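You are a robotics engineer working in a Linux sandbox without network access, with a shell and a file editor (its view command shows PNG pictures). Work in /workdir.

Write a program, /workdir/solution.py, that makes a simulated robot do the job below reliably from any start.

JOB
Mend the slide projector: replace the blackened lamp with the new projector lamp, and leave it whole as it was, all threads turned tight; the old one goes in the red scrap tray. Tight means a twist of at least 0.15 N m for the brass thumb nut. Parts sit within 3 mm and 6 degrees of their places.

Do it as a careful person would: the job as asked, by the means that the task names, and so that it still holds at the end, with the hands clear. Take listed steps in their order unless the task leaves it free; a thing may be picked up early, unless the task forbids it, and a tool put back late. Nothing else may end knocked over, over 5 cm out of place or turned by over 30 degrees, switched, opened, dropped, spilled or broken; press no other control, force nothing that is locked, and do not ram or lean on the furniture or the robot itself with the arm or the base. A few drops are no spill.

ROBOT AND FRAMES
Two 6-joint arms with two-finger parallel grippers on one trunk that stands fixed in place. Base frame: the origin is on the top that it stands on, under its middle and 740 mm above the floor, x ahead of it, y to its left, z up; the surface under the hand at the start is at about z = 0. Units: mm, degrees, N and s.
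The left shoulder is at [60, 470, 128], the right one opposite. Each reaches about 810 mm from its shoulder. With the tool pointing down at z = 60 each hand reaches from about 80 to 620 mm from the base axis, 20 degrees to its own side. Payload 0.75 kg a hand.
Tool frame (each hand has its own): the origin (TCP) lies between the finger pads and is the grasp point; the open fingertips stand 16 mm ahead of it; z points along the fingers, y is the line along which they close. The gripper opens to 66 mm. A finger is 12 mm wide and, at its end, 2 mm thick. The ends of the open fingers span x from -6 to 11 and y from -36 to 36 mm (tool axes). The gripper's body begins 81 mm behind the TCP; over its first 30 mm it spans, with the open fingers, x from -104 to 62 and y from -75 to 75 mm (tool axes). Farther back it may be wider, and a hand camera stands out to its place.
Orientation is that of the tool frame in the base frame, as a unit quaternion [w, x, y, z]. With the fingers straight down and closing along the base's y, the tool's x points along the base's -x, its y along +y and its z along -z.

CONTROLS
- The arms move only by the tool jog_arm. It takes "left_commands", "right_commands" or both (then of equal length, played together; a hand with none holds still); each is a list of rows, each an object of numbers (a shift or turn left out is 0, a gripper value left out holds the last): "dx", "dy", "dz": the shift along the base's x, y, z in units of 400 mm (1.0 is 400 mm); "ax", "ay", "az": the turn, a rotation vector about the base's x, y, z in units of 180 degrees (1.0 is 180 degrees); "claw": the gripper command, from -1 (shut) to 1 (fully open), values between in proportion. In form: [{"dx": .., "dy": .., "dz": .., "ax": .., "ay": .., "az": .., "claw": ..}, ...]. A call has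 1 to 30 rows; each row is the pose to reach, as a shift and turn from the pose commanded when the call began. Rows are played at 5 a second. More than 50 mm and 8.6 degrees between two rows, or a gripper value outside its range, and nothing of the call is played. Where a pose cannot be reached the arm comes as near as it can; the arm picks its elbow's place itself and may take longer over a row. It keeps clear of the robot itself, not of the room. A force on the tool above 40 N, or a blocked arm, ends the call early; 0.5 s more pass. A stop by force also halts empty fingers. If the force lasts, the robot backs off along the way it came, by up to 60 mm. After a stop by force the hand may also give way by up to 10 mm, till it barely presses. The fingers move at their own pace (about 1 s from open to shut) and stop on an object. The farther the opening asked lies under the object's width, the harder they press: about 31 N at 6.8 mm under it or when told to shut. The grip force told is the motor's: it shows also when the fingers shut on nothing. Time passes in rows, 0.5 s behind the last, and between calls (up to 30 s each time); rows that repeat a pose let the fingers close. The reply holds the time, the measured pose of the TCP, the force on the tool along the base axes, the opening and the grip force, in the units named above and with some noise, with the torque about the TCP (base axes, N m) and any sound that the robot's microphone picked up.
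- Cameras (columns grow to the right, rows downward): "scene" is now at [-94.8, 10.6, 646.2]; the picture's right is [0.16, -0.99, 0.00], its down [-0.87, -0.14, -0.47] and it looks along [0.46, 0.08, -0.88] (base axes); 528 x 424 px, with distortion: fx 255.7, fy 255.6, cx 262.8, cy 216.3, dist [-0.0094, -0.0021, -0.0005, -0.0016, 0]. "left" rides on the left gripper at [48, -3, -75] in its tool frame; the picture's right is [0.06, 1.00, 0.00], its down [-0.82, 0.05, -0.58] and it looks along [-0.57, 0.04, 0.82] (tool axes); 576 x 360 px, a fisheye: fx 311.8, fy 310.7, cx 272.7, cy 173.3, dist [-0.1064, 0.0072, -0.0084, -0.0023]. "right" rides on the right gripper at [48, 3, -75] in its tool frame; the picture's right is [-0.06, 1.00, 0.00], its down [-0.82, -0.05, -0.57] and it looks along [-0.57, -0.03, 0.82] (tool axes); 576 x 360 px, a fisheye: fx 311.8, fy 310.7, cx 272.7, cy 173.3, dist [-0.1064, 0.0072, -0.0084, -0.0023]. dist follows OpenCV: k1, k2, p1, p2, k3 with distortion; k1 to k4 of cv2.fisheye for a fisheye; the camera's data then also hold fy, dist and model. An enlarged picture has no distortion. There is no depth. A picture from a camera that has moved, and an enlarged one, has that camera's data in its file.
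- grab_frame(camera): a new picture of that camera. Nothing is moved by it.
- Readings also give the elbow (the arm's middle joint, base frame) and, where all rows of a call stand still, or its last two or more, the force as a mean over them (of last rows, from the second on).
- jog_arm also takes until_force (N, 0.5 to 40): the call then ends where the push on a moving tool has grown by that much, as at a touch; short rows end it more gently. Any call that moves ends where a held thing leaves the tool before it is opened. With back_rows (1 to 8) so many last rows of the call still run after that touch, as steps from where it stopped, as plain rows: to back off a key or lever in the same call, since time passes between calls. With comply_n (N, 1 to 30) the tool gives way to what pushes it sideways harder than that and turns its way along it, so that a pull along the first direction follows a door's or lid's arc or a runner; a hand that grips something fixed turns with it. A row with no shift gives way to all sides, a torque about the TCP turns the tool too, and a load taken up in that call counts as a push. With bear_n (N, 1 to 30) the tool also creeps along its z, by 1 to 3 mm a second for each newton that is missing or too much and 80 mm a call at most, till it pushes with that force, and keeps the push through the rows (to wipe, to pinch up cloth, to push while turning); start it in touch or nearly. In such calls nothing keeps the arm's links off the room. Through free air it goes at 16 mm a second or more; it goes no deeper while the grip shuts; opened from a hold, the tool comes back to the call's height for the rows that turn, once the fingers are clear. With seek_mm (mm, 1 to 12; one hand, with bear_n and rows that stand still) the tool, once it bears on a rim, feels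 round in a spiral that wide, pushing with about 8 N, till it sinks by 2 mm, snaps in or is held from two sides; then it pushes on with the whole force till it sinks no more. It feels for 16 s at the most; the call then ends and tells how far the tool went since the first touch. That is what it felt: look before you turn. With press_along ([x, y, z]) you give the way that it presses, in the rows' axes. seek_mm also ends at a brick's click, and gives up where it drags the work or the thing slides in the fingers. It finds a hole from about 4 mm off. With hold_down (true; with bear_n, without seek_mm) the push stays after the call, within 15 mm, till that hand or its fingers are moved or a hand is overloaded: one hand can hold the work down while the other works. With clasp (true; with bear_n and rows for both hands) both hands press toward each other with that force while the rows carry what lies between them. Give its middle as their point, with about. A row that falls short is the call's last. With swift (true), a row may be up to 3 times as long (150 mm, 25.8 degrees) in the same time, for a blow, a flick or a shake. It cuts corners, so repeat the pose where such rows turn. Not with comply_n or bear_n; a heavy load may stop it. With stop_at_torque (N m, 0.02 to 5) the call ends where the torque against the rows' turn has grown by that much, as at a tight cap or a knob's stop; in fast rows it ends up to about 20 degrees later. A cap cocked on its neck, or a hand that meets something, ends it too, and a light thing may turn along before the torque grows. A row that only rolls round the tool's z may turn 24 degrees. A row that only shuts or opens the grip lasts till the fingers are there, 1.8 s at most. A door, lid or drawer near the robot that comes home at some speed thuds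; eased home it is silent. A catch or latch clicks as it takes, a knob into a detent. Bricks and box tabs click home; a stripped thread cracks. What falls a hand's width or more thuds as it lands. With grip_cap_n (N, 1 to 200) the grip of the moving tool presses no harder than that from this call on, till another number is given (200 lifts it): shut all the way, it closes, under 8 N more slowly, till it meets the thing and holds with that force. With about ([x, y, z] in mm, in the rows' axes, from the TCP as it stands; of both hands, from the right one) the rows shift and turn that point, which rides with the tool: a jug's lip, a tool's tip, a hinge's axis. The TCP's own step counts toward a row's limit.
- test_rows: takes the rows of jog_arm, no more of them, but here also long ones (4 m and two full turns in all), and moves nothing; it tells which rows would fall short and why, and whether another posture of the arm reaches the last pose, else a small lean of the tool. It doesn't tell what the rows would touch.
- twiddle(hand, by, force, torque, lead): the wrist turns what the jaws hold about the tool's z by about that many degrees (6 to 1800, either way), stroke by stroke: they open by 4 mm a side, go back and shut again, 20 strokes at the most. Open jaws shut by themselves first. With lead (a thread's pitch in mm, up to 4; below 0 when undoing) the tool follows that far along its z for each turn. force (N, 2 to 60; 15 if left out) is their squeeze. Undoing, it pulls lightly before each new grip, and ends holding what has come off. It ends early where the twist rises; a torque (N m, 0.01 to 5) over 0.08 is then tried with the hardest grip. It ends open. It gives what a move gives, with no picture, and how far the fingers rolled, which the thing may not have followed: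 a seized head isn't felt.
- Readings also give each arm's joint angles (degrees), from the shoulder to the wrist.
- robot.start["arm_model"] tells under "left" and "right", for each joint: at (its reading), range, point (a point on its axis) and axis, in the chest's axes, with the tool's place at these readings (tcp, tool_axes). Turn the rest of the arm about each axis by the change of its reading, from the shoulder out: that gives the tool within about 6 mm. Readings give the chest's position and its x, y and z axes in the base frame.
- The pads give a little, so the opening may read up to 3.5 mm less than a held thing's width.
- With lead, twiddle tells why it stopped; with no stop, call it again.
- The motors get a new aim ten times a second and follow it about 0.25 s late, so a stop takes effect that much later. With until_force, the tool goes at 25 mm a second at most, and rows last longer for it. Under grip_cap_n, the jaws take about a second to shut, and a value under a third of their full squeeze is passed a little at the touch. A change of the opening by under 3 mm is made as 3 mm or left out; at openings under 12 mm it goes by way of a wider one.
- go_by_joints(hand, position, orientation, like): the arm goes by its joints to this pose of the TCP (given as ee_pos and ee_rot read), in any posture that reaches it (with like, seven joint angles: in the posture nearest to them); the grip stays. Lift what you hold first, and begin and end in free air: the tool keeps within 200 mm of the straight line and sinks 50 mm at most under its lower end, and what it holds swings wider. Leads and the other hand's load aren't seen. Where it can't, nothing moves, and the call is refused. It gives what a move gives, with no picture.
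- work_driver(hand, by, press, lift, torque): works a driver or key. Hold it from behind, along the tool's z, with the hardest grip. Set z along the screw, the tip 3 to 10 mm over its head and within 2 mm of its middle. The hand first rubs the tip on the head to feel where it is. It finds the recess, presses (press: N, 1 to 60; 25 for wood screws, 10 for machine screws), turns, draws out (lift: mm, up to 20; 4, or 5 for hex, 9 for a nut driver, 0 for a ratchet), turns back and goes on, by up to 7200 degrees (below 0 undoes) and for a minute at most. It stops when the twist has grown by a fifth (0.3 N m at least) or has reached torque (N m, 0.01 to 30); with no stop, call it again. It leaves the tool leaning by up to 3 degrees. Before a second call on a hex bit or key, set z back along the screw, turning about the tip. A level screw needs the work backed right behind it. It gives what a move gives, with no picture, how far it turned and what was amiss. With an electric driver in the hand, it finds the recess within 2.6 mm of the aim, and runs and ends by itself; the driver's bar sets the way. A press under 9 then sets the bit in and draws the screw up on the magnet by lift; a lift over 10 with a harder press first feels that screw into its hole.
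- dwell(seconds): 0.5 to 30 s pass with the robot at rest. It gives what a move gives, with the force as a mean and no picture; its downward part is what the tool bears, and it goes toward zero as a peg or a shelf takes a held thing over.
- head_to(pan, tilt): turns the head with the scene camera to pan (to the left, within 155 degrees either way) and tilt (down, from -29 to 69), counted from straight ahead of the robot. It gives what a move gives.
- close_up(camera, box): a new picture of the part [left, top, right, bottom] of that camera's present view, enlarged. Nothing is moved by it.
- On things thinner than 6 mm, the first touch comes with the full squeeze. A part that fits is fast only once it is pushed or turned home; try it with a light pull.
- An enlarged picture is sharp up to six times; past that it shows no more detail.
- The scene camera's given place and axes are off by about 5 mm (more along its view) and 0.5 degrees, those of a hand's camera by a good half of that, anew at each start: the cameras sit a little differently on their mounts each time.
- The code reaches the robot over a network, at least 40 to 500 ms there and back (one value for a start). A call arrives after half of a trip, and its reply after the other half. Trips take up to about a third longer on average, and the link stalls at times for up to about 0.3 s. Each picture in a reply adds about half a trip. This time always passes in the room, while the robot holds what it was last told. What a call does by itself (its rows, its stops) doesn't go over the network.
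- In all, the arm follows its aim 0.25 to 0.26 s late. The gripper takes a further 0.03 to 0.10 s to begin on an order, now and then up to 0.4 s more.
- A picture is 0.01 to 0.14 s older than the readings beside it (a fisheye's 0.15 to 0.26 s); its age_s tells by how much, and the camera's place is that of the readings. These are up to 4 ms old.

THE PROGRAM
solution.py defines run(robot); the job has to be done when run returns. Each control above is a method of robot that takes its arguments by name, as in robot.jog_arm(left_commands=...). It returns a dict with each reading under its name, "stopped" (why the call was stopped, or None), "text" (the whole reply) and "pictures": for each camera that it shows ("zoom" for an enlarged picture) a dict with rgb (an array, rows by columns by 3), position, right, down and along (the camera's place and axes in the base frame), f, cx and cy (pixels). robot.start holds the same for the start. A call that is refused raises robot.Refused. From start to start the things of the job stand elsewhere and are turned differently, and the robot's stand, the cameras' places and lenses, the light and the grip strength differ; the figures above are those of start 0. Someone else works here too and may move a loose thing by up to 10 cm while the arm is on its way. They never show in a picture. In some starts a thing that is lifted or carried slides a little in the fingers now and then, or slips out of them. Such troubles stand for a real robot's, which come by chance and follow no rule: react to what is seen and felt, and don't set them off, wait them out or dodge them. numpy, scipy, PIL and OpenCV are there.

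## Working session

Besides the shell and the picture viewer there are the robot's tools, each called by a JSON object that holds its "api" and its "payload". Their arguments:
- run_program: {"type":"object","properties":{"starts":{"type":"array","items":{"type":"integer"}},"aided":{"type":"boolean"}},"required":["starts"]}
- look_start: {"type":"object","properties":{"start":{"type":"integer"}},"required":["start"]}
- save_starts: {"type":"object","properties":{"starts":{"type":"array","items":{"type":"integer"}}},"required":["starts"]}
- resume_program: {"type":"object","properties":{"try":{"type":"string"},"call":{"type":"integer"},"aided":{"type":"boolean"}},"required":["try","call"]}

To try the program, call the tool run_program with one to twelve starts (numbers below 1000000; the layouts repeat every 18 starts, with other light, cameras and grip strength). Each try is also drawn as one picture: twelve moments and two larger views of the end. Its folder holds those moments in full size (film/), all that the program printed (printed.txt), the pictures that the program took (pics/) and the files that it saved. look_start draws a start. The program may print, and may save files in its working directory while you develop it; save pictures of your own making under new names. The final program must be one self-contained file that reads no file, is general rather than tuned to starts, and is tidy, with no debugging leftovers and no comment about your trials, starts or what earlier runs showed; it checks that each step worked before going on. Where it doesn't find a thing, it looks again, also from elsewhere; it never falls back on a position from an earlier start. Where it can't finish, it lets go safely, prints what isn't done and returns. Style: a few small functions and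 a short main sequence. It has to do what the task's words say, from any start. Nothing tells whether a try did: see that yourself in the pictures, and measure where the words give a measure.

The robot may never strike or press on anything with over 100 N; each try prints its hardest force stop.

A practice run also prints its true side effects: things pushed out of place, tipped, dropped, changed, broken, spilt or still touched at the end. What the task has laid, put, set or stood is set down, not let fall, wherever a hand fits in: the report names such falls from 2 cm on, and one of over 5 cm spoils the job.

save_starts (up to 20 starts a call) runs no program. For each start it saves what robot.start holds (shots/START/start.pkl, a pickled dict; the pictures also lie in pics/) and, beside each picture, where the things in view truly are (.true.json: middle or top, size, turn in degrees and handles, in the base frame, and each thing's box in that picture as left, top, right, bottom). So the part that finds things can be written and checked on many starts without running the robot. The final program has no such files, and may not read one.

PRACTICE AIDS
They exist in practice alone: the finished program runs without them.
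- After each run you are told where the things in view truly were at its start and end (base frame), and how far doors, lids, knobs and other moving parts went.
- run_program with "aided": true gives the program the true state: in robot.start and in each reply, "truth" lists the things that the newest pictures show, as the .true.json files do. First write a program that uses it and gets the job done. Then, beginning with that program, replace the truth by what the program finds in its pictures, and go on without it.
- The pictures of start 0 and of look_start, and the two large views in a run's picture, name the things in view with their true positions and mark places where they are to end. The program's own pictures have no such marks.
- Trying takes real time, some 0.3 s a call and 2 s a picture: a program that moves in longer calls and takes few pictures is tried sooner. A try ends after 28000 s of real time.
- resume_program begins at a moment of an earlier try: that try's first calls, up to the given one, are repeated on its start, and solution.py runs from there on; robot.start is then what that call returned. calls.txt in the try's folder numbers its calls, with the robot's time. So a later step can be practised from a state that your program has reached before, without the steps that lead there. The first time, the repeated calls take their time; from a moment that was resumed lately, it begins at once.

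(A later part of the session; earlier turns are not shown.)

```bash
cd /workdir && cat src/f_bench.py src/g_moves.py
```

```text
# ---------------------------------------------------------------- the bench: seeing

CELL, CORNER = 10., np.array([-400., -800.])        # the map of the table
TALL = 280.                                         # height taken for anything large that is not known
SURE = 0.65                                         # share of its outline by which a thing counts as seen


class Bench:
    """The table with its things, the robot's eyes and arms, and what is known of them."""

    def __init__(self, robot):
        self.belief = Belief(left=Arm.spread, right=Arm.spread, head=Head.spread, projector=np.array([30, 30, 10]))
        self.robot, self.head = robot, Head(robot, self.belief)
        self.arms = [Arm(robot, side, self.belief) for side in ('left', 'right')]
        self.projector, self.tray, self.board = make_projector(), make_tray(), make_board()
        self.nuts, self.hood, self.baffle, self.chimney = [make_nut(-38), make_nut(38)], make_hood(), make_baffle(), make_chimney()
        self.old, self.new = make_lamp('old lamp', 'dark'), make_lamp('new lamp', 'blue')
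        parts = [*self.nuts, self.hood, self.baffle, self.chimney, self.old]
        for part in parts:
            part.on, part.T = self.projector, part.seat
        self.things = [self.projector, *parts, self.new, self.tray, self.board]
        self.stand = [(POLE, np.eye(4))] + [(FOOT, pose(arm.chain.shoulder)) for arm in self.arms]
        self.bare = self.to_wall = None
        self.reserved = []

    def known(self):
        return [t for t in self.things if (t.on if isinstance(t.on, Thing) else t).T is not None]

    def other(self, arm):
        return self.arms[arm is self.arms[0]]

    def robot_in(self, view, eye):
        """The robot's own pieces, as that eye sees them."""
        shapes = self.stand + [s for arm in self.arms for s in arm.shapes()[:2 if arm is eye else 5]]
        return [(shape.pieces, inv(view.T) @ T) for shape, T in shapes]

    def scene(self, view, eye, without=()):
        return [(t.pieces, inv(view.T) @ t.now()) for t in self.known() if t not in without] + self.robot_in(view, eye)

    def fit(self, view, eye, loose, camera=np.full(6, 1e-3), slides=None):
        """Fit things, each loose = {thing: (frame, spread)} about its frame, and the camera; the first thing leads.

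        Returns the fit, the first thing's share, and the things' poses. slides: reach, in mm, of a search beforehand."""
        things = list(loose)
        before = [inv(frame) @ t.now() for t, (frame, _) in loose.items()]
        rest = self.scene(view, eye, things)
        poses = lambda x: [frame @ nudge(v) @ T for (frame, _), v, T in zip(loose.values(), x[6:].reshape(-1, 6), before)]

        def scenes(x):
            fixed, free = inv(view.T), inv(view.T @ nudge(x[:6]))
            return [[(t.pieces, (fixed if t.on is eye else free) @ T) for t, T in zip(things, poses(x))] + rest]

        spread = np.concatenate([camera] + [s for _, s in loose.values()])
        used, middle = range(len(things)), apply(inv(view.T), things[0].middle())
        px, whole = view.f[0] / norm(middle), camera[3] > 0.1

        def slid(x, most):
            for turn in shifts(view, scenes(x)[0], used, int(np.clip(slides * px, 8, 130)), most):
                way = loose[things[0]][0][:3, :3].T @ view.T[:3, :3] @ (rot(turn).T @ middle - middle)
                yield x + np.r_[(np.r_[0, 0, 0, turn, 0, 0, 0] if whole else np.r_[np.zeros(6), way]), np.zeros(len(x) - 9)]

        def starts():
            yield np.zeros(len(spread))
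            if slides:
                yield from slid(np.zeros(len(spread)), 2)
                for x in np.random.default_rng(0).normal(size=(10, len(spread))):
                    yield from slid(x * spread * (np.arange(len(x)) < 12), 1)

        best, steps = (-1, None), (max(2.2 * px, 8), max(1.4 * px, 6), 5, 3, 2, 1.5, 1.5)
        for i, x in enumerate(starts()):
            fit = Fit([view], scenes, spread, used, x, steps)
            best = max(best, (fit.share(None if whole or len(things) > 1 else 0, max(1.2, 0.35 * px)), fit), key=lambda b: b[0])
            if best[0] > 0.85 - 0.03 * i:
                break
        return best[1], best[0], poses(best[1].x)

    def play_of(self, thing, eye, doubt):
        """The frame about which a thing may be off, and by how much."""
        if thing.on is eye:
            return eye.now() @ pose(TIPS), np.array([doubt + 1.5, 0.5, doubt + 1.5, 1, doubt + 4, 1.5])
        tilt = 1.5 if thing.on is None and thing.upright() else 4
        return pose(thing.middle()), np.array([doubt, doubt, min(doubt, 4), tilt, tilt, 1 + doubt / 2])

    def look(self, eye, thing, doubt=3., view=None):
        """Measure a thing that is within about `doubt` mm of where it is thought to be. Returns how well it was seen."""
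        view = view or eye.picture(thing.middle(), norm(thing.size) / 2 + 4 + 1.5 * doubt)
        loose = {t: self.play_of(thing, eye, doubt) for t in [thing] + [t for t in self.things if t.on is thing]}
        _, share, poses = self.fit(view, eye, loose, slides=2.5 * doubt * (doubt > 2))
        if share < SURE + 0.1 and doubt < 5:
            return self.look(eye, thing, 7.)
        if share > SURE:
            thing.put_at(poses[0], thing.on)
        return share

    def sight(self, eye, part=None, doubt=1.5, radius=75):
        """Measure the eye against the projector, and with it the thing in its hand and the given part."""
        projector, shown = self.projector, self.hood if self.hood.on is eye else part
        view = eye.picture(shown.middle() if shown else apply(projector.now(), (20, 0, 115)),
                           radius + 2 * doubt + 25 * (self.hood.on is eye))
        loose = {projector: (projector.now(), np.full(6, 1e-3))}
        for t in self.known():
            if t is part or t.on is eye:
                loose[t] = self.play_of(t, eye, 1.5 if t.on is eye else 3.)
            elif t.on is projector and (t in self.nuts or t is self.hood or self.hood.on is not projector):
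                loose[t] = t.now(), np.array([0.4, 0.4, 0.3, 0.15, 0.15, 0.4])
        fit, share, poses = self.fit(view, eye, loose, np.repeat([1.6, 0.45], 3) * doubt, 4 * doubt * (doubt > 2))
        if share < (0.7 if doubt < 8 else 0.6):
            if doubt > 8:
                lose(projector)
            if eye.held:
                self.look(eye, eye.held, 7.)
            return self.sight(eye, part, 9., radius + 20)
        place, seen = projector.now(), inv(view.T @ nudge(fit.x[:6])) @ projector.now()
        for k, (t, T) in enumerate(zip(loose, poses)):
            if (t is part or t.on is eye) and fit.share(k, 2) > 0.6:
                t.put_at(T, t.on)
            elif t is part:
                lose(t)

        def miss(x, p):
            d = seen @ inv(place @ flat(p[0], p[1], 0, p[2])) @ view.pose(x)
            return np.r_[d[:3, 3], rotvec(d)]

        self.belief.loosen('projector', np.array([0.15, 0.15, 0.05]) * (100 if doubt > 8 else 1))
        self.belief.loosen(eye.side, 0.03 * (np.arange(len(eye.spread)) < 6))
        self.learn([((eye.side, 'projector'), miss, fit.cov[:6, :6] + np.diag([0.15] * 3 + [0.04] * 3) ** 2)])

    def learn(self, sightings):
        self.belief.learn(sightings)
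        x, y, yaw = self.belief['projector']
        self.projector.T = self.projector.T @ flat(x, y, 0, yaw)
        self.belief.x[self.belief.part['projector']] = 0

    def sight_fingers(self, arm):
        """Measure the camera against its own fingers."""
        view, mount = arm.picture(apply(arm.now(), (0, 0, 0)), 38), arm.belief[arm.side][30:]
        scenes = lambda x: [[(FINGERS[s].exact, inv(arm.camera() @ nudge(x[:6])) @ pose((0, s * (arm.width + x[6]) / 2, 0)))
                             for s in FINGERS]]
        tips = apply(inv(arm.camera()), TIPS)
        starts = [np.r_[tips - rot(turn).T @ tips, np.zeros(4)] for turn in shifts(view, scenes(np.zeros(7))[0], (0, 1), 70, 3)]
        fit = max((Fit([view], scenes, [4] * 3 + [0.3] * 3 + [0.5], (0, 1), x, (14, 10, 7, 5, 3, 2, 2)) for x in starts),
                  key=lambda f: f.share(px=2))
        if fit.share(px=2) > 0.8:
            self.learn([((arm.side,), lambda x: x[30:] - mount - fit.x[:6], fit.cov[:6, :6] + np.diag([0.3] * 3 + [0.1] * 3) ** 2)])

    def spot(self, eye, thing, near=None, view=None):
        """Find a thing on the table by its colours, and make sure of it by its edges."""
        view, was = view or eye.wide(), (thing.on, thing.T)
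        parts = [t for t in self.things if t.on is thing]
        likely = lambda p: (self.to_wall is None or self.on_map(self.to_wall, p) > 15) and (
            norm(p) < 750 if near is None else norm((p - near)[:2]) < 170)
        found, close, at = [], None, None
        for T in guesses(view, thing, [(thing.pieces, np.eye(4))] + [(t.pieces, t.T) for t in parts],
                         self.scene(view, eye, [thing, self.board, self.tray] + parts), likely):
            best = max([f[0] for f in found], default=0)
            thing.on, thing.T = None, T
            if best > 0.85 or best > 0.7 and norm(thing.middle() - at) > 25:
                break
            if close is None or norm(thing.middle() - at) > 25:
                at = thing.middle()
                close = eye.picture(at, norm(thing.size) / 2 + 25)
            found.append((self.look(eye, thing, 8., close), thing.T))
        share, T = max(found, key=lambda f: f[0], default=(0, None))
        if share < SURE:
            thing.on, thing.T = was
            return False
        if thing.period == 180 and was[1] is not None and was[0] is None and T[:3, 0] @ was[1][:3, 0] < 0:
            T = T @ spin(2, 180)
        thing.T = flat(*T[:2, 3], 0, bearing(T[:, 0])) if thing is self.projector else T
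        self.belief.loosen('projector', np.array([4, 4, 1.5]) * (thing is self.projector))
        return True

    # -- room

    def map_table(self, view):
        """For each cell of the table's level: how far to the edge of the bare table, and to something large and unknown."""
        cells = np.moveaxis(np.mgrid[:120, :160], 0, -1) * CELL + CORNER
        q = apply(inv(view.T), np.dstack([cells, np.zeros(cells.shape[:2])]))
        uv = view.pixels(q)
        u, v = np.clip(uv, 0, (view.w - 1, view.h - 1)).round().astype(int).transpose(2, 0, 1)
        covered = cv2.dilate(paint(view, self.scene(view, self.head)), np.ones((9, 9)))
        seen = view.inside(uv) & (q[..., 2] > 0.5 * np.linalg.norm(q, axis=2)) & (covered[v, u] == 0)
        bare = seen & (cv2.medianBlur(tinted(view, table_hue(view), 'table'), 5)[v, u] > 0.15)
        bare = ndimage.binary_opening(bare | ~seen, iterations=3) & bare
        other = ~bare[tuple(ndimage.distance_transform_edt(~seen, return_distances=False, return_indices=True))]
        label, _ = ndimage.label(ndimage.binary_opening(other, iterations=2, border_value=1))
        large = (label > 0) & (np.bincount(label.ravel())[label] > 500)
        self.bare, self.to_wall = (CELL * ndimage.distance_transform_edt(m) for m in (bare, ~large))

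    @staticmethod
    def on_map(values, pts):
        return ndimage.map_coordinates(values, ((np.atleast_2d(pts)[:, :2] - CORNER) / CELL).T, order=1, mode='nearest')

    def clearance(self, pts, shapes, walls=True):
        far = np.full(len(pts), 99.)
        if self.to_wall is not None:
            to_wall = np.hypot(np.maximum(self.on_map(self.to_wall, pts) - CELL, 0), np.maximum(pts[:, 2] - TALL, 0))
            far = np.where(walls, to_wall, far)
        for shape, T in shapes:
            far = np.minimum(far, shape.distance(apply(inv(T), pts)))
        return far

    def obstacles(self, arm, skip=()):
        return [(t, t.now()) for t in self.known() if t.on is not arm and t not in skip] + self.stand

    def room(self, *what):
        return float(self.rooms(*what).min())

    def rooms(self, arm, qs, width=None, skip=(), other=None):
        """The room, beyond a margin, that the arm has at each of these sets of joint angles.

        Things in skip don't count; other: the other arm's shapes, if it is to be elsewhere by then."""
        own, margins = arm.shapes(np.atleast_2d(qs), width), [1.5, 1.5, 7, 12, 13]
        if arm.held and arm.held not in skip:
            own, margins = own + [(arm.held, own[2][1] @ arm.held.T)], margins + [4]
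        pts = np.hstack([apply(T, shape.skin) for shape, T in own])
        margin = np.broadcast_to(np.repeat(margins, [len(shape.skin) for shape, _ in own]), pts.shape[:2])
        shapes = self.obstacles(arm, skip) + (self.other(arm).shapes() if other is None else other)
        far = self.clearance(pts.reshape(-1, 3), shapes, margin.ravel() < 13).reshape(margin.shape)
        return (np.minimum(far, pts[..., 2]) - margin).min(1)


# ---------------------------------------------------------------- moving about

REST = np.array([0., -25, 92, 0, 108, 0])
LIFTS = [np.array([0, -back, fold, 0, back - fold, 0]) for back, fold in ((10, -4), (20, -8), (32, -8), (40, 15), (55, 25))]


def way(bench, arm, end, want, trials):
    """Postures that lead to `end` with the wanted room, or None. Ways grow from both ends: by lifts, then by trial."""
    ends, dice = np.array([arm.q, end]), np.random.default_rng(trials)
    tight = bench.rooms(arm, ends) - 1.5

    def clear(a, b):
        qs = np.linspace(a, b, int(np.abs((b - a) * (1, 1, 1, 0.6, 0.6, 0.3)).max() / 3) + 2)
        need = np.where(np.abs(qs[:, None] - ends).max(2) < 15, tight, want).min(1)
        return np.all(bench.rooms(arm, qs) >= np.minimum(need, want))

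    if clear(*ends):
        return [end]
    grown = [[arm.q]], [[end]]
    for i in range(2 * len(LIFTS) + trials):
        mine, theirs = grown[i % 2], grown[1 - i % 2]
        if i < 2 * len(LIFTS):
            path, step = mine[0], LIFTS[i // 2]
        else:
            path, step = mine[dice.integers(len(mine))], dice.uniform() * dice.normal(LIFTS[1], (30, 15, 20, 30, 30, 80))
        q = np.clip(path[-1] + step, *(arm.chain.range + (3, -3)).T)
        if clear(path[-1], q):
            mine.append(path + [q])
            for other in theirs[:6] if i < 2 * len(LIFTS) else sorted(theirs, key=lambda p: norm(p[-1] - q))[:2]:
                if clear(q, other[-1]):
                    whole = mine[-1] + other[::-1]
                    return (whole[::-1] if i % 2 else whole)[1:]
    return None


def swing(bench, arm, end):
    """To these joint angles by a clear way. They stay barred to the arm if it does not get there."""
    arm.barred.append(end)
    for want, trials in ((7, 0), (2, 0), (5, 150), (-2, 400)):
        postures = way(bench, arm, end, want, trials)
        if postures:
            for q in postures:
                arm.swing(q)
            arm.barred.pop()
            return
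    raise Trouble('the %s arm has no clear way' % arm.side)


def reach(bench, arm, goal, q):
    """To a pose and its posture: straight if it is near."""
    way = gap(arm.now(), goal)
    if norm(way[:3]) < 60 and norm(way[3:]) < 12:
        arm.go(goal, 15)
    else:
        swing(bench, arm, q)


def rest(bench, arm):
    if np.abs(arm.q - REST).max() > 8:
        swing(bench, arm, REST)


def draw_back(bench):
    for arm in bench.arms:
        rest(bench, arm)


def choose(options, rate, what, spare=0):
    """The first option with room to spare, else the roomiest. rate(option) gives (room, postures) or None."""
    rated = []
    for option in options:
        rating = rate(option)
        if rating is not None:
            rated.append((rating[0], option, rating[1]))
            if rating[0] >= spare:
                break
    if not rated or max(r[0] for r in rated) < -4:
        raise Trouble('there is no room to ' + what)
    return max(rated, key=lambda r: r[0])[1:]


def rate_path(bench, arm, goals, width=None, skip=(), other=None):
    """Room along tool poses from the innermost to the outermost; at that one, the things in skip count too."""
    qs = arm.postures(goals)
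    if qs is None:
        return None
    path = np.vstack([np.linspace(a, b, 3, endpoint=False) for a, b in zip(qs, qs[1:])] + [qs[-1:]])
    return min(bench.room(arm, path, width, skip, other), bench.room(arm, qs[-1], width, (), other)), qs


def facing(arm, point, roll, tilt, far):
    """A tool pose from which the camera sees the point from so far, just clear of the fingers."""
    ahead = arm.mount[:3, 3] + far * unit(arm.mount[:3, 2] - 0.08 * arm.mount[:3, 1])
    return flat(*point, bearing(point - arm.chain.shoulder)) @ spin(1, -tilt) @ spin(2, roll) @ DOWN @ pose(-ahead)


def peer(bench, arm, point, far, rolls=(0, -60, 60, -120, 120), least=0):
    """Bring the camera to bear on a point."""
    def rate(T):
        q = arm.posture(T)
        return None if q is None else (bench.room(arm, q) - 15, q)
    views = [facing(arm, point, roll, tilt, far + more) for more in (0, 40, 80, 130) for tilt in range(least, 60, 12) for roll in rolls]
    swing(bench, arm, choose(views, rate, 'look')[1])


# ---------------------------------------------------------------- getting to know the bench

def nearest_arm(bench, point):
    return min(bench.arms, key=lambda arm: norm((point - arm.chain.shoulder)[:2]))


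def find(bench, thing, arm=None):
    """Find a thing that is on the table: from where the hand is, from the head, and then from elsewhere."""
    near = thing.middle() if thing.T is not None else None
    if arm and not arm.held and bench.spot(arm, thing, near):
        return
    for arms in [[arm for arm in bench.arms if not arm.held], bench.arms][:1 + any(arm.held for arm in bench.arms)]:
        for arm in arms:
            rest(bench, arm)
        if bench.spot(bench.head, thing):
            return
    places = [t.middle() for t in (thing, bench.board, bench.projector) if t.T is not None]
    for place in places + [np.array([x, y, 0.]) for x in (300, 120) for y in (-250, 250)]:
        arm = nearest_arm(bench, place)
        for rolls in ((0, -40, 40), (100, -100, 140, -140)):
            try:
                rest(bench, bench.other(arm))
                peer(bench, arm, place * (1, 1, 0), 300, rolls)
            except Trouble:
                continue
            if not arm.held and bench.spot(arm, thing):
                return
    raise Trouble('the %s is not to be found' % thing.name)


def find_again(bench, thing):
    """Find a thing that fell or was moved: back on its seat, caught above it, or on the table."""
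    projector, last = bench.projector, thing.now()
    over_seat = thing.seat is not None and norm((thing.middle() - apply(projector.now() @ thing.seat, thing.centre))[:2]) < 60
    on_table = None, thing.resting(thing.middle(), bearing(last[:, 0]), thing.rests[0])
    thing.on, thing.T = (projector, thing.seat) if over_seat else on_table
    for height in (0, *thing.mouths) * over_seat:
        draw_back(bench)
        thing.T = raised(thing.seat, height)
        with suppress(Trouble):
            return bench.sight(bench.head, thing)
    thing.on, thing.T = on_table
    find(bench, thing)


def calibrate(bench, arm):
    """Look at the projector from several sides, to learn where hand and camera truly are."""
    arm.jaws(30)
    bench.sight_fingers(arm)
    arm.jaws(66)
    views = [((0, 30), 0, 290, 7.), ((80, 50), 0, 220, 5.), ((0, 30), 24, 220, 3.), ((-80, -50), 0, 220, 3.), ((130, -130, 0), 0, 220, 3.)]
    for rolls, least, far, doubt in views:
        peer(bench, arm, apply(bench.projector.now(), (20, 0, 130)), far, rolls, least)
        bench.sight(arm, doubt=doubt, radius=0.4 * far)
    rest(bench, arm)


def survey(bench):
    """Find the projector, measure all cameras against it, and then find the rest."""
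    head = bench.head
    draw_back(bench)
    view = head.wide()
    if not bench.spot(head, bench.projector, view=view):
        find(bench, bench.projector)
    bench.sight(head, doubt=4., radius=140)
    bench.map_table(view)
    bench.main = nearest_arm(bench, bench.hood.middle())
    for arm in (bench.main, bench.other(bench.main)):
        calibrate(bench, arm)
    view = head.wide()
    missing = [t for t in (bench.tray, bench.board, bench.new) if not bench.spot(head, t, view=view)]
    bench.map_table(view)
    for thing in missing:
        with suppress(*[Trouble] * (thing is bench.board)):
            find(bench, thing)
```

```bash
cd /workdir && cat src/i_main.py zdev.py
```

```text
# ---------------------------------------------------------------- the job

def prepare(bench):
    survey(bench)
    for part in (bench.hood, bench.baffle):
        part.holds = [hold for hold in part.holds if bench.main.postures(
            [raised(part.now() @ hold.T, h) for h in (0, CLEAR + 5 - part.seat[2, 3])]) is not None]
    reserve(bench)


def take_off(bench, part):
    arm = bench.main
    if part.on is bench.projector:
        unscrew(bench, arm, part) if part in bench.nuts else pick(bench, arm, part)
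    if part.on is arm:
        park(bench, arm)


def throw_out(bench, lamp):
    for _ in range(5):
        arm = nearest_arm(bench, bench.tray.middle())
        if in_tray(bench, lamp):
            bench.reserved = []
            return
        if lamp.on is bench.projector:
            pick(bench, bench.main, lamp)
        elif lamp.on is None:
            pick_up(bench, arm, lamp)
        elif lamp.on is arm:
            scrap(bench, arm)
        elif by_top(lamp):
            hand_over(bench, lamp.on, lamp.side_holds[:12])
        else:
            park(bench, lamp.on, shared=True)
    raise Trouble('the old lamp is not in the tray')


def put_on(bench, part):
    arm = bench.main
    rest(bench, bench.other(arm))
    if part.on is not bench.projector:
        fetch(bench, part)
    elif part not in bench.nuts:
        pick(bench, arm, part)
    screw_on(bench, arm, part) if part in bench.nuts else seat(bench, arm)
    far, turn = misfit(bench, arm, part)
    if far > 2.4 or turn > 4:
        raise Trouble('the %s does not sit right' % part.name)


def steps_of(bench):
    covers = [*bench.nuts, bench.hood, bench.baffle, bench.chimney]
    return ([('look round', prepare, ())] + [('take off the ' + p.name, take_off, (p,)) for p in covers] +
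            [('scrap the old lamp', throw_out, (bench.old,))] +
            [('fit the ' + p.name, put_on, (p,)) for p in [bench.new] + covers[::-1]] + [('draw back', draw_back, ())])


def back_off(bench, arm):
    if arm.held:
        at_projector = norm((arm.held.middle() - bench.projector.now()[:3, 3])[:2]) < 50
        arm.go(raised(arm.now(), max(CLEAR - arm.held.now()[2, 3], 0) if at_projector else 25), 6)
    elif np.abs(arm.q - REST).max() > 8:
        arm.jaws(np.clip(arm.width + 10, 30, 66))
        arm.go(backed(arm.now(), 35), 10)


def recover(bench):
    """After a trouble: draw the hands back, and find what was lost."""
    for arm in bench.arms:
        with suppress(Trouble):
            back_off(bench, arm)
    for thing in bench.things:
        if thing.lost:
            find_again(bench, thing)
            thing.lost = False


def attempt(bench, step, things, tries=5):
    """Tells whether the step got done."""
    for count in range(tries):
        try:
            if count:
                recover(bench)
            step(bench, *things)
            return True
        except (Trouble, bench.robot.Refused) as trouble:
            print('Trouble:', trouble)
    return False


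def give_up(bench):
    """Set down what is held, on a free place or else right below the hand, and draw back."""
    for arm in bench.arms:
        if arm.held and not attempt(bench, park, (arm,), 2) and arm.held:
            with suppress(Trouble, bench.robot.Refused):
                arm.feel(raised(arm.now(), -arm.now()[2, 3]), -UP, 3)
                let_go(arm, None)
    attempt(bench, draw_back, (), 2)


def run(robot):
    bench = Bench(robot)
    steps = steps_of(bench)
    for i, (_, step, things) in enumerate(steps):
        if not attempt(bench, step, things):
            give_up(bench)
            print('Not done:', ', '.join(what for what, _, _ in steps[i:]))
            return
    print('Done.')


# ================= development wrapper (not part of the final program)
import pickle, builtins, base64, zlib, sys, time, traceback, os
np.set_printoptions(precision=2,suppress=True,linewidth=250)
LOG=open('log.txt','w'); D=dict(t=0,b=None,n=0,truth=None,fits=[],cpu=0)
_print=builtins.print
def log(*a): _print(*a,file=LOG,flush=True)
def print(*a): log('PRINT',*a,'<'.join(f.name for f in traceback.extract_tb(sys.exc_info()[2])[:0:-1] if f.name not in('call','w_sight','w_look'))); _print(*a)
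def who(k=2):
    f=sys._getframe(k); n=[]
    while f and len(n)<3:
        c=f.f_code.co_name
        if c not in('note_call','by_joints','<lambda>','<listcomp>','<genexpr>','rows','call','attempt','run','w_fit','w_sight','w_look'): n.append(c)
        f=f.f_back
    return '<'.join(n)
class Proxy:
    def __init__(s,r,start): s.r=r; s.start=start; s.Refused=r.Refused
    def __getattr__(s,name):
        def f(**kw):
            try: r=getattr(s.r,name)(**kw)
            except s.Refused as e: log('REFUSED',name,e,who()); raise
            D['t']=r.get('time_s',D['t']); D['r']=r; D['n']+=1
            if r.get('truth'): D['truth']=r['truth']
            return r
        return f
_call=Arm.call
def call(a,name,aim,**kw):
    q0=a.q; n=D['n']
    try: return _call(a,name,aim,**kw)
    finally:
        if D['n']>n: note_call(a,name,q0)
        else: log('   from',q0.round(0),'to',np.round(kw.get('like',0)))
def note_call(a,name,q0):
    out=D['r']['stopped']; D.setdefault('q',[]).append((a.side,who(),q0,a.q,a.aimed(),a.lag(a.q,a.load(),a.slid),a.slid,a.load())); r=D['r']; h=a.side; b=D['b']; T=a.now()
    if b.projector.T is not None and norm((T[:3,3]-b.projector.T[:3,3])[:2])<75: T=inv(b.projector.T)@T; tag='P'
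    else: tag='B'
    extra=[l for l in r['text'].split('\n') if l and not l.startswith(('left_','right_','chest','head','time_s','left joints','right joints','truth'))]
    log(f"{r['time_s']:.1f} {h[0]} {who()} {tag}{T[:3,3].round(1)} ln{np.degrees(T[:2,2]).round(1)} j6 {a.q[5]:.0f} lag{gap(a.read,a.aim)[[0,1,2,5]].round(1) if name=='jog_arm' else ''} F{r[h+'_force']} Mz{r[h+'_ft_torque'][2]} w{a.width}/{r[h+'_finger_force']}",out or '',extra or '')
Arm.call=call
def overlay(view,things,used):
    im=view.rgb.copy(); rows=outline(view,things,used,6)
    if len(rows):
        cols=[(255,0,255),(255,255,0),(0,255,255),(255,60,60),(80,255,80),(255,255,255)]
        for r,p in zip(rows,view.pixels(placed(rows,[T for _,T in things]))): cv2.circle(im,(int(p[0]*16),int(p[1]*16)),12,cols[int(r[0])%6],-1,cv2.LINE_AA,4)
    return im
def keep(view,things,used,text):
    k=len(D['fits']); D['fits'].append(0)
    if OPT.get('pics',1):
        im=overlay(view,things,used); cv2.putText(im,f'{k} '+text,(4,16),0,.55,(255,255,0),2); D.setdefault('ims',[]).append(cv2.imencode('.jpg',im[...,::-1],[1,85])[1].tobytes())
    return k
def tr(t):
    key={'projector':'slide','hood':'hood','heat baffle':'baffle','chimney':'chimney','new lamp':'new','old lamp':'blackened','scrap tray':'tray','lamp board':'board','thumb nut':'nut'}[t.name]
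    c=[np.array(x['centre'])-t.middle() for x in D['truth'] or [] if key in x['name'] and 'centre' in x]
    return ('err',min(c,key=norm).round(1),'tilt',[x.get('tilt') for x in D['truth'] if key in x['name']]) if c else ''
_fit=Bench.fit
def w_fit(b,view,eye,loose,*a,**k):
    t0=time.process_time(); out=_fit(b,view,eye,loose,*a,**k); fit,share,poses=out; names=[t.name for t in loose]
    n=keep(view,fit.scenes(fit.x)[0],range(len(loose)),f'{names[0]} {share:.2f}')
    if OPT.get('raw'): D.setdefault('raw',{})[n]=dict(view={k:v for k,v in view.__dict__.items() if k not in('tones','hues','pose')},eye=eye.side,state=state(b,False))
    x=fit.x.reshape(-1,6)
    log(f"  FIT{n} {eye.side[0]} {who()} {share:.2f} n{len(fit.off)} {time.process_time()-t0:.1f}s",'cam '+str(x[0].round(1)) if norm(x[0])>.02 else '',*[f"| {t.name} {fit.share(i,2):.2f} {x[i+1].round(1)}" for i,t in enumerate(loose) if norm(x[i+1])>.02])
    return out
Bench.fit=w_fit
_look=Bench.look
def w_look(b,eye,t,*a,**k):
    s=_look(b,eye,t,*a,**k); log('   ->',t.name,t.middle().round(1),'axis',t.now()[:3,2].round(2),'yaw',round(bearing(t.now()[:,0])),*(('inhand',apply(inv(t.T),TIPS).round(1),inv(t.T)[:3,2].round(3)) if isinstance(t.on,Arm) else ()),*tr(t)); return s
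Bench.look=w_look
_sf=Bench.sight_fingers
def w_sf(b,arm):
    F=[]; oi=Fit.__init__
    def init(f,*a,**k): oi(f,*a,**k); F.append(f)
    Fit.__init__=init
    try: _sf(b,arm)
    finally: Fit.__init__=oi
    f=max(F,key=lambda f:f.share(px=2)); n=''; log(f'  FIT{n} fingers',[round(g.share(px=2),2) for g in F],f.x,np.sqrt(np.diag(f.cov)))
Bench.sight_fingers=w_sf
_cal=calibrate
def calibrate(b,arm): _cal(b,arm); x=b.belief[arm.side]; log('CAL',arm.side,x[:6],x[24:30],x[30:],b.projector.T[:2,3],bearing(b.projector.T[:,0]),*tr(b.hood))
_mis=misfit
def misfit(b,arm,p): r=_mis(b,arm,p); log('MISFIT',p.name,np.round(r,1),gap(p.seat,p.T),*tr(p)); return r
_tg=tighten
def tighten(*a): r=_tg(*a); log('TIGHTEN',round(r,3)); return r
SH=[FINGERS[-1],FINGERS[1],HAND,FOREARM,UPPER_ARM]
def bare(v): return {k:(x if k!='rgb' else None) for k,x in v.__dict__.items() if k not in('tones','hues','pose')}
def state(b,full=True):
    ids=b.things+b.arms; ix=lambda o:None if o is None else ids.index(o)
    st=dict(x=b.belief.x.copy(),things=[(ix(t.on),t.T) for t in b.things],main=ix(getattr(b,'main',None)),
      arms=[dict({n:getattr(a,n) for n in('mount','aim','span','q','read','width')},held=ix(a.held),lagm=(a.lag.gains.copy(),a.lag.cov.copy())) for a in b.arms])
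    if full:
        s=b.robot.start; start={k:v for k,v in s.items() if k not in('pictures','truth')}; start['pictures']={k:dict(p,rgb=np.zeros(p['rgb'].shape[:2]+(0,),np.uint8)) for k,p in s['pictures'].items()}
        st.update(start=start,cov=b.belief.cov.copy(),holds=[[tuple(h) for h in t.holds] for t in (b.hood,b.baffle)],maps=(None if b.bare is None else np.float16(b.bare),None if b.bare is None else np.float16(b.to_wall)),reserved=[(SH.index(s),T) for s,T in b.reserved],head=bare(b.head.lens),
          extra={k:v for k,v in b.__dict__.items() if isinstance(v,(int,float,bool))})
    return st
def restore(b,st):
    ids=b.things+b.arms; ob=lambda i:None if i is None else ids[i]
    b.belief.x=st['x']; b.main=ob(st['main'])
    for t,(o,T) in zip(b.things,st['things']): t.on,t.T=ob(o),T
    for a,d in zip(b.arms,st['arms']): a.__dict__.update(d); a.held=ob(d['held']); a.lag.gains,a.lag.cov=d.get('lagm',(a.lag.gains,a.lag.cov))
    if 'cov' in st:
        b.belief.cov=st['cov']; b.bare,b.to_wall=(np.float64(m) for m in st['maps']); b.reserved=[(SH[i],T) for i,T in st['reserved']]; b.head.lens.__dict__.update(st['head']); b.__dict__.update(st['extra'])
        for t,h in zip((b.hood,b.baffle),st['holds']): t.holds=[Hold(*x) for x in h]
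def flush():
    pickle.dump(D.get('ims',[]),open('ims.pkl','wb'))
    pickle.dump(D.get('q',[]),open('q.pkl','wb'))
    if 'raw' in D: pickle.dump(D['raw'],open('raw.pkl','wb'))
_steps=steps_of; _Bench=Bench; _attempt=attempt; _run=run
def attempt(b,step,things,*a):
    i=D['i']=D['i']+1; log(f'===== STEP {i}',step.__name__,[getattr(t,'name','') for t in things],'t',D['t'],'cpu',round(time.process_time()))
    try: ok=_attempt(b,step,things,*a,**({'tries':OPT['tries']} if 'tries' in OPT and not a else {}))
    except BaseException: log(traceback.format_exc()); raise
    finally: flush()
    b.robot.dwell(seconds=.5) if OPT.get('mark',0) else None
    D.setdefault('states',{})[i]=(D['n'],state(b)); pickle.dump(D['states'],open('states.pkl','wb')); log('CHECKPOINT',i,'calls',D['n'],ok); return ok
def run(robot):
    global Bench,steps_of
    st=pickle.loads(zlib.decompress(base64.b64decode(OPT['state']))) if 'state' in OPT else None
    if not st: pickle.dump({k:v for k,v in robot.start.items() if k!='truth'},open('start.pkl','wb'))
    first=OPT.get('first',0); D['i']=first-1; D['n']=OPT.get('calls',0)
    def make(r):
        b=D['b']=_Bench(r)
        if st: restore(b,st)
        return b
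    Bench=make; steps_of=lambda b:_steps(b)[first:OPT.get('last',99)+1]
    try: _run(Proxy(robot,st['start'] if st else robot.start))
    finally: flush(); log('END t',D['t'],'cpu',round(time.process_time()))
```

```bash
cd /workdir && awk '/STEP 3/,/STEP 4/' runs/034_start4004/log.txt | cut -c1-230 | head -50
```

```text
===== STEP 3 take_off ['hood'] t 219.9 cpu 9
221.6 r jaws<grip<pick B[ 262.  -197.3   66.4] ln[-0.3 -1.1] j6 159 lag[ 3.   5.8 11.7  0.3] F[0.3, -0.7, -2.7] Mz0.04 w37.5/0.1  
222.7 r swing<swing<reach B[ 249.8 -213.7  144.9] ln[-0.  -0.7] j6 159 lag F[-0.3, 0.2, -3.1] Mz0.01 w37.5/0.0  
227.2 r swing<swing<reach P[-19.1  -1.3 238.3] ln[11.9 -0.1] j6 -132 lag F[-4.0, -6.2, -3.8] Mz0.03 w37.5/0.1  
  FIT24 r sight<measure<grip 0.93 n591 0.1s cam [ 0.7 -1.9  1.4 -0.2 -0.3  0.3] | hood 1.00 [ 1.1 -1.2  0.9  0.2 -0.  -0.1]
228.2 r jaws<grip<pick P[-18.4  -1.5 237.4] ln[11.8 -0.1] j6 -132 lag[-0.8  2.4  8.7  0. ] F[-3.3, -6.6, -2.9] Mz0.08 w37.5/0.0  
229.4 r go<reach<grip P[-12.7   0.1 204.3] ln[11.9  0. ] j6 -131 lag[-2.2  1.9  3.5  0.8] F[0.5, 0.2, 2.4] Mz-0.04 w37.5/0.1  
  FIT25 r sight<measure<grip 0.92 n586 0.1s cam [ 0.9  0.1 -1.2  0.1 -0.4  0.2] | hood 1.00 [-0.   0.1 -0.5  0.   0.2  0. ]
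230.4 r go<settle<grip P[-12.2   0.3 202.6] ln[12.2  0.3] j6 -130 lag[ 1.9 -3.2 16.7 -0.3] F[3.8, 6.4, 0.8] Mz-0.09 w37.5/0.2  
231.1 r go<settle<grip P[-13.4  -1.  207.1] ln[12.3 -0.1] j6 -131 lag[ 3.  -1.  19.5 -0.6] F[2.2, 2.1, -1.7] Mz0.11 w37.5/0.0  
231.9 r go<settle<grip P[-13.6  -1.2 204.4] ln[12.2 -0.1] j6 -131 lag[ 2.3 -0.9  3.4 -0.4] F[-0.7, 0.2, 2.4] Mz0.0 w37.5/0.1  
232.9 r go<feel<grip P[-10.3  -0.7 195.4] ln[12.1  0.3] j6 -131 lag[-2.1  1.3  3.8  0.7] F[0.7, 0.5, 2.1] Mz-0.02 w37.5/0.1  
233.6 r go<feel<grip P[ -8.9  -1.6 187. ] ln[12.1  0.3] j6 -131 lag[-3.1  1.6  3.5  0.7] F[-0.1, -0.1, 1.9] Mz-0.03 w37.5/0.0  
234.4 r go<feel<grip P[ -7.8  -2.3 184.1] ln[12.4 -0.2] j6 -131 lag[-3.9  1.9  1.3  0.9] F[1.9, 0.9, 9.5] Mz-0.11 w37.2/0.1  
PRINT Trouble: the fingers met something at the hood grip<pick<take_off
235.4 r jaws<back_off<recover P[ -6.2  -0.8 184. ] ln[12.4 -0.1] j6 -130 lag[-2.1  0.6  1.4  0.3] F[2.4, 1.5, 8.9] Mz0.01 w47.2/0.3  
237.2 r go<back_off<recover P[-14.1  -1.9 220.3] ln[12.6 -0.3] j6 -131 lag[ 1.  -1.4 19.6 -0.4] F[0.4, 0.3, -2.6] Mz0.08 w47.2/0.0  
238.2 r jaws<grip<pick P[-14.1  -2.2 222.1] ln[12.7 -0.5] j6 -131 lag[ 0.7 -1.4 17.8 -0.3] F[2.7, 2.9, -1.1] Mz0.06 w38.2/0.0  
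239.1 r go<reach<grip P[-20.4  -1.3 239.7] ln[12.5  0.1] j6 -131 lag[ 1.  -2.  19.5 -0.5] F[-0.4, 0.7, -2.9] Mz0.03 w38.2/0.0  
  FIT26 r sight<measure<grip 0.92 n591 0.1s cam [ 0.4 -1.2  1.7 -0.  -0.1  0. ] | hood 1.00 [ 0.1  0.4  0.9 -0.  -0.1  0.2]
240.2 r jaws<grip<pick P[-20.3  -1.4 239.2] ln[12.4 -0. ] j6 -131 lag[ 1.  -1.9 19.  -0.5] F[0.6, 1.3, -2.6] Mz0.05 w38.2/0.0  
241.5 r go<reach<grip P[-13.5  -0.1 206.7] ln[12.3 -0.1] j6 -130 lag[-1.2  2.6  2.2  0.7] F[0.4, 1.3, 2.2] Mz-0.04 w38.2/0.1  
  FIT27 r sight<measure<grip 0.90 n584 0.1s cam [ 0.6 -0.7  0.3 -0.1 -0.2 -0.1] | hood 1.00 [ 0.   0.3 -1.  -0.1  0.   0. ]
242.6 r go<settle<grip P[-13.5  -0.5 202.5] ln[11.9  0.4] j6 -130 lag[ 2.8  0.4  5.6 -0.1] F[-2.2, -2.3, -0.8] Mz-0.08 w38.2/0.2  
243.4 r go<settle<grip P[-11.8  -1.4 205.3] ln[11.9  0.4] j6 -131 lag[-0.5  3.6  8.8  0.2] F[-3.6, -6.4, -2.9] Mz0.06 w38.2/0.1  
244.4 r go<feel<grip P[-11.1  -1.9 196.8] ln[11.9  0.1] j6 -130 lag[-2.7  2.5  5.6  0.7] F[1.3, 0.2, 1.9] Mz-0.03 w38.2/0.1  
245.4 r go<feel<grip P[ -9.2  -1.4 188.2] ln[12.1 -0. ] j6 -130 lag[-2.5  3.1  4.1  0.5] F[0.4, -0.1, 2.4] Mz-0.06 w38.2/0.0  
246.2 r go<feel<grip P[ -8.2  -1.5 182.5] ln[12.1 -0.1] j6 -130 lag[-2.7  3.9  1.4  0.3] F[1.0, -0.6, 8.0] Mz0.03 w38.5/0.7  
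PRINT Trouble: the fingers met something at the hood grip<pick<take_off
247.1 r jaws<back_off<recover P[ -8.1  -3.5 182.7] ln[12.4 -0.2] j6 -130 lag[-4.6  3.4  1.2  0.5] F[-0.2, -1.9, 4.3] Mz-0.02 w48.0/0.2  
248.9 r go<back_off<recover P[-16.   -3.4 220.3] ln[12.6 -0.4] j6 -130 lag[ 2.  -0.8 17.9 -0.4] F[0.2, 0.5, -2.9] Mz-0.05 w48.5/0.0  
249.9 r jaws<grip<pick P[-15.9  -3.8 221. ] ln[12.7 -0.5] j6 -130 lag[ 1.7 -0.9 17.2 -0.3] F[-1.0, -0.9, -2.7] Mz0.06 w38.0/0.1  
250.9 r go<reach<grip P[-20.3  -2.6 238.5] ln[12.2 -0.1] j6 -130 lag[ 0.8 -1.2 18.5 -0.5] F[-0.5, -0.4, -2.7] Mz0.08 w38.0/0.0  
  FIT28 r sight<measure<grip 0.94 n584 0.1s cam [-0.3 -1.9  0.4 -0.4  0.   0.1] | hood 1.00 [-0.5 -0.3  0.8 -0.4 -0.2 -0.1]
251.9 r jaws<grip<pick P[-20.   -2.6 238.2] ln[12.1 -0. ] j6 -131 lag[ 0.7 -1.2 18.  -0.5] F[-1.3, -0.6, -3.3] Mz0.02 w38.0/0.1  
253.2 r go<reach<grip P[-12.   -2.  204.8] ln[11.7  0.1] j6 -130 lag[-3.4  2.   5.2  0. ] F[1.1, 0.6, 2.3] Mz0.07 w38.0/0.0  
  FIT29 r sight<measure<grip 0.92 n584 0.1s cam [ 0.8  1.2 -2.2 -0.   0.  -0.1] | hood 1.00 [ 0.4  0.3 -1.3  0.2  0.   0.1]
254.2 r go<settle<grip P[-12.1  -1.6 204.8] ln[11.9  0. ] j6 -130 lag[ 0.4 -2.2 16.3 -0.1] F[4.7, 6.7, 2.3] Mz-0.04 w38.0/0.2  
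255.4 r go<feel<grip P[ -9.4  -0.3 196.3] ln[11.9 -0.1] j6 -130 lag[-1.6  1.8  3.9 -0. ] F[1.0, 0.9, 1.8] Mz0.04 w38.0/0.1  
256.2 r go<feel<grip P[ -8.   -1.3 187.1] ln[11.8  0. ] j6 -131 lag[-1.8  1.6  4.4  0. ] F[0.3, -0.6, 2.7] Mz0.01 w38.0/0.1  
256.9 r go<feel<grip P[ -7.2  -2.4 183.2] ln[12.  -0.2] j6 -131 lag[-3.9  3.  -0.3  0.8] F[2.3, -0.4, 11.9] Mz0.09 w38.2/0.8  
PRINT Trouble: the fingers met something at the hood grip<pick<take_off
257.9 r jaws<back_off<recover P[ -6.6  -4.8 183.5] ln[12.4 -0.7] j6 -130 lag[-6.2  1.9 -0.6  1. ] F[4.3, 2.2, 11.1] Mz-0.03 w48.0/0.0  
259.7 r go<back_off<recover P[-14.   -3.7 219. ] ln[12.6 -0.9] j6 -131 lag[ 2.5 -1.1 20.3 -0.2] F[-0.2, 0.4, -2.8] Mz0.05 w48.2/0.0  
260.7 r jaws<grip<pick P[-13.5  -4.4 220.2] ln[12.9 -1. ] j6 -131 lag[ 1.9 -1.7 19.1 -0.2] F[0.3, 1.7, -3.0] Mz-0.05 w38.0/0.0  
261.6 r go<reach<grip P[-19.7  -1.5 236.7] ln[12.  -0.1] j6 -131 lag[ 1.2 -1.  19.9  0.1] F[0.3, 0.5, -3.3] Mz-0.07 w38.0/0.1  
  FIT30 r sight<measure<grip 0.92 n582 0.1s cam [ 0.3 -0.5  0.4  0.  -0.1 -0. ] | hood 1.00 [-2.  -0.   1.3  0.1  0.2 -0.2]
262.6 r jaws<grip<pick P[-19.6  -1.5 237.6] ln[12. -0.] j6 -131 lag[ 1.2 -0.9 18.7  0.1] F[-0.9, 0.7, -2.3] Mz-0.08 w38.0/0.1  
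264.0 r go<reach<grip P[-12.7   0.1 205.6] ln[12.1  0.1] j6 -130 lag[-3.2  3.2  4.   0.3] F[1.3, 0.6, 2.1] Mz-0.02 w38.0/0.1  
  FIT31 r sight<measure<grip 0.92 n584 0.1s cam [ 0.4 -0.  -0.4 -0.1 -0.1 -0.1] | hood 1.00 [ 0.2  0.3 -1.2 -0.1 -0.1  0. ]
```

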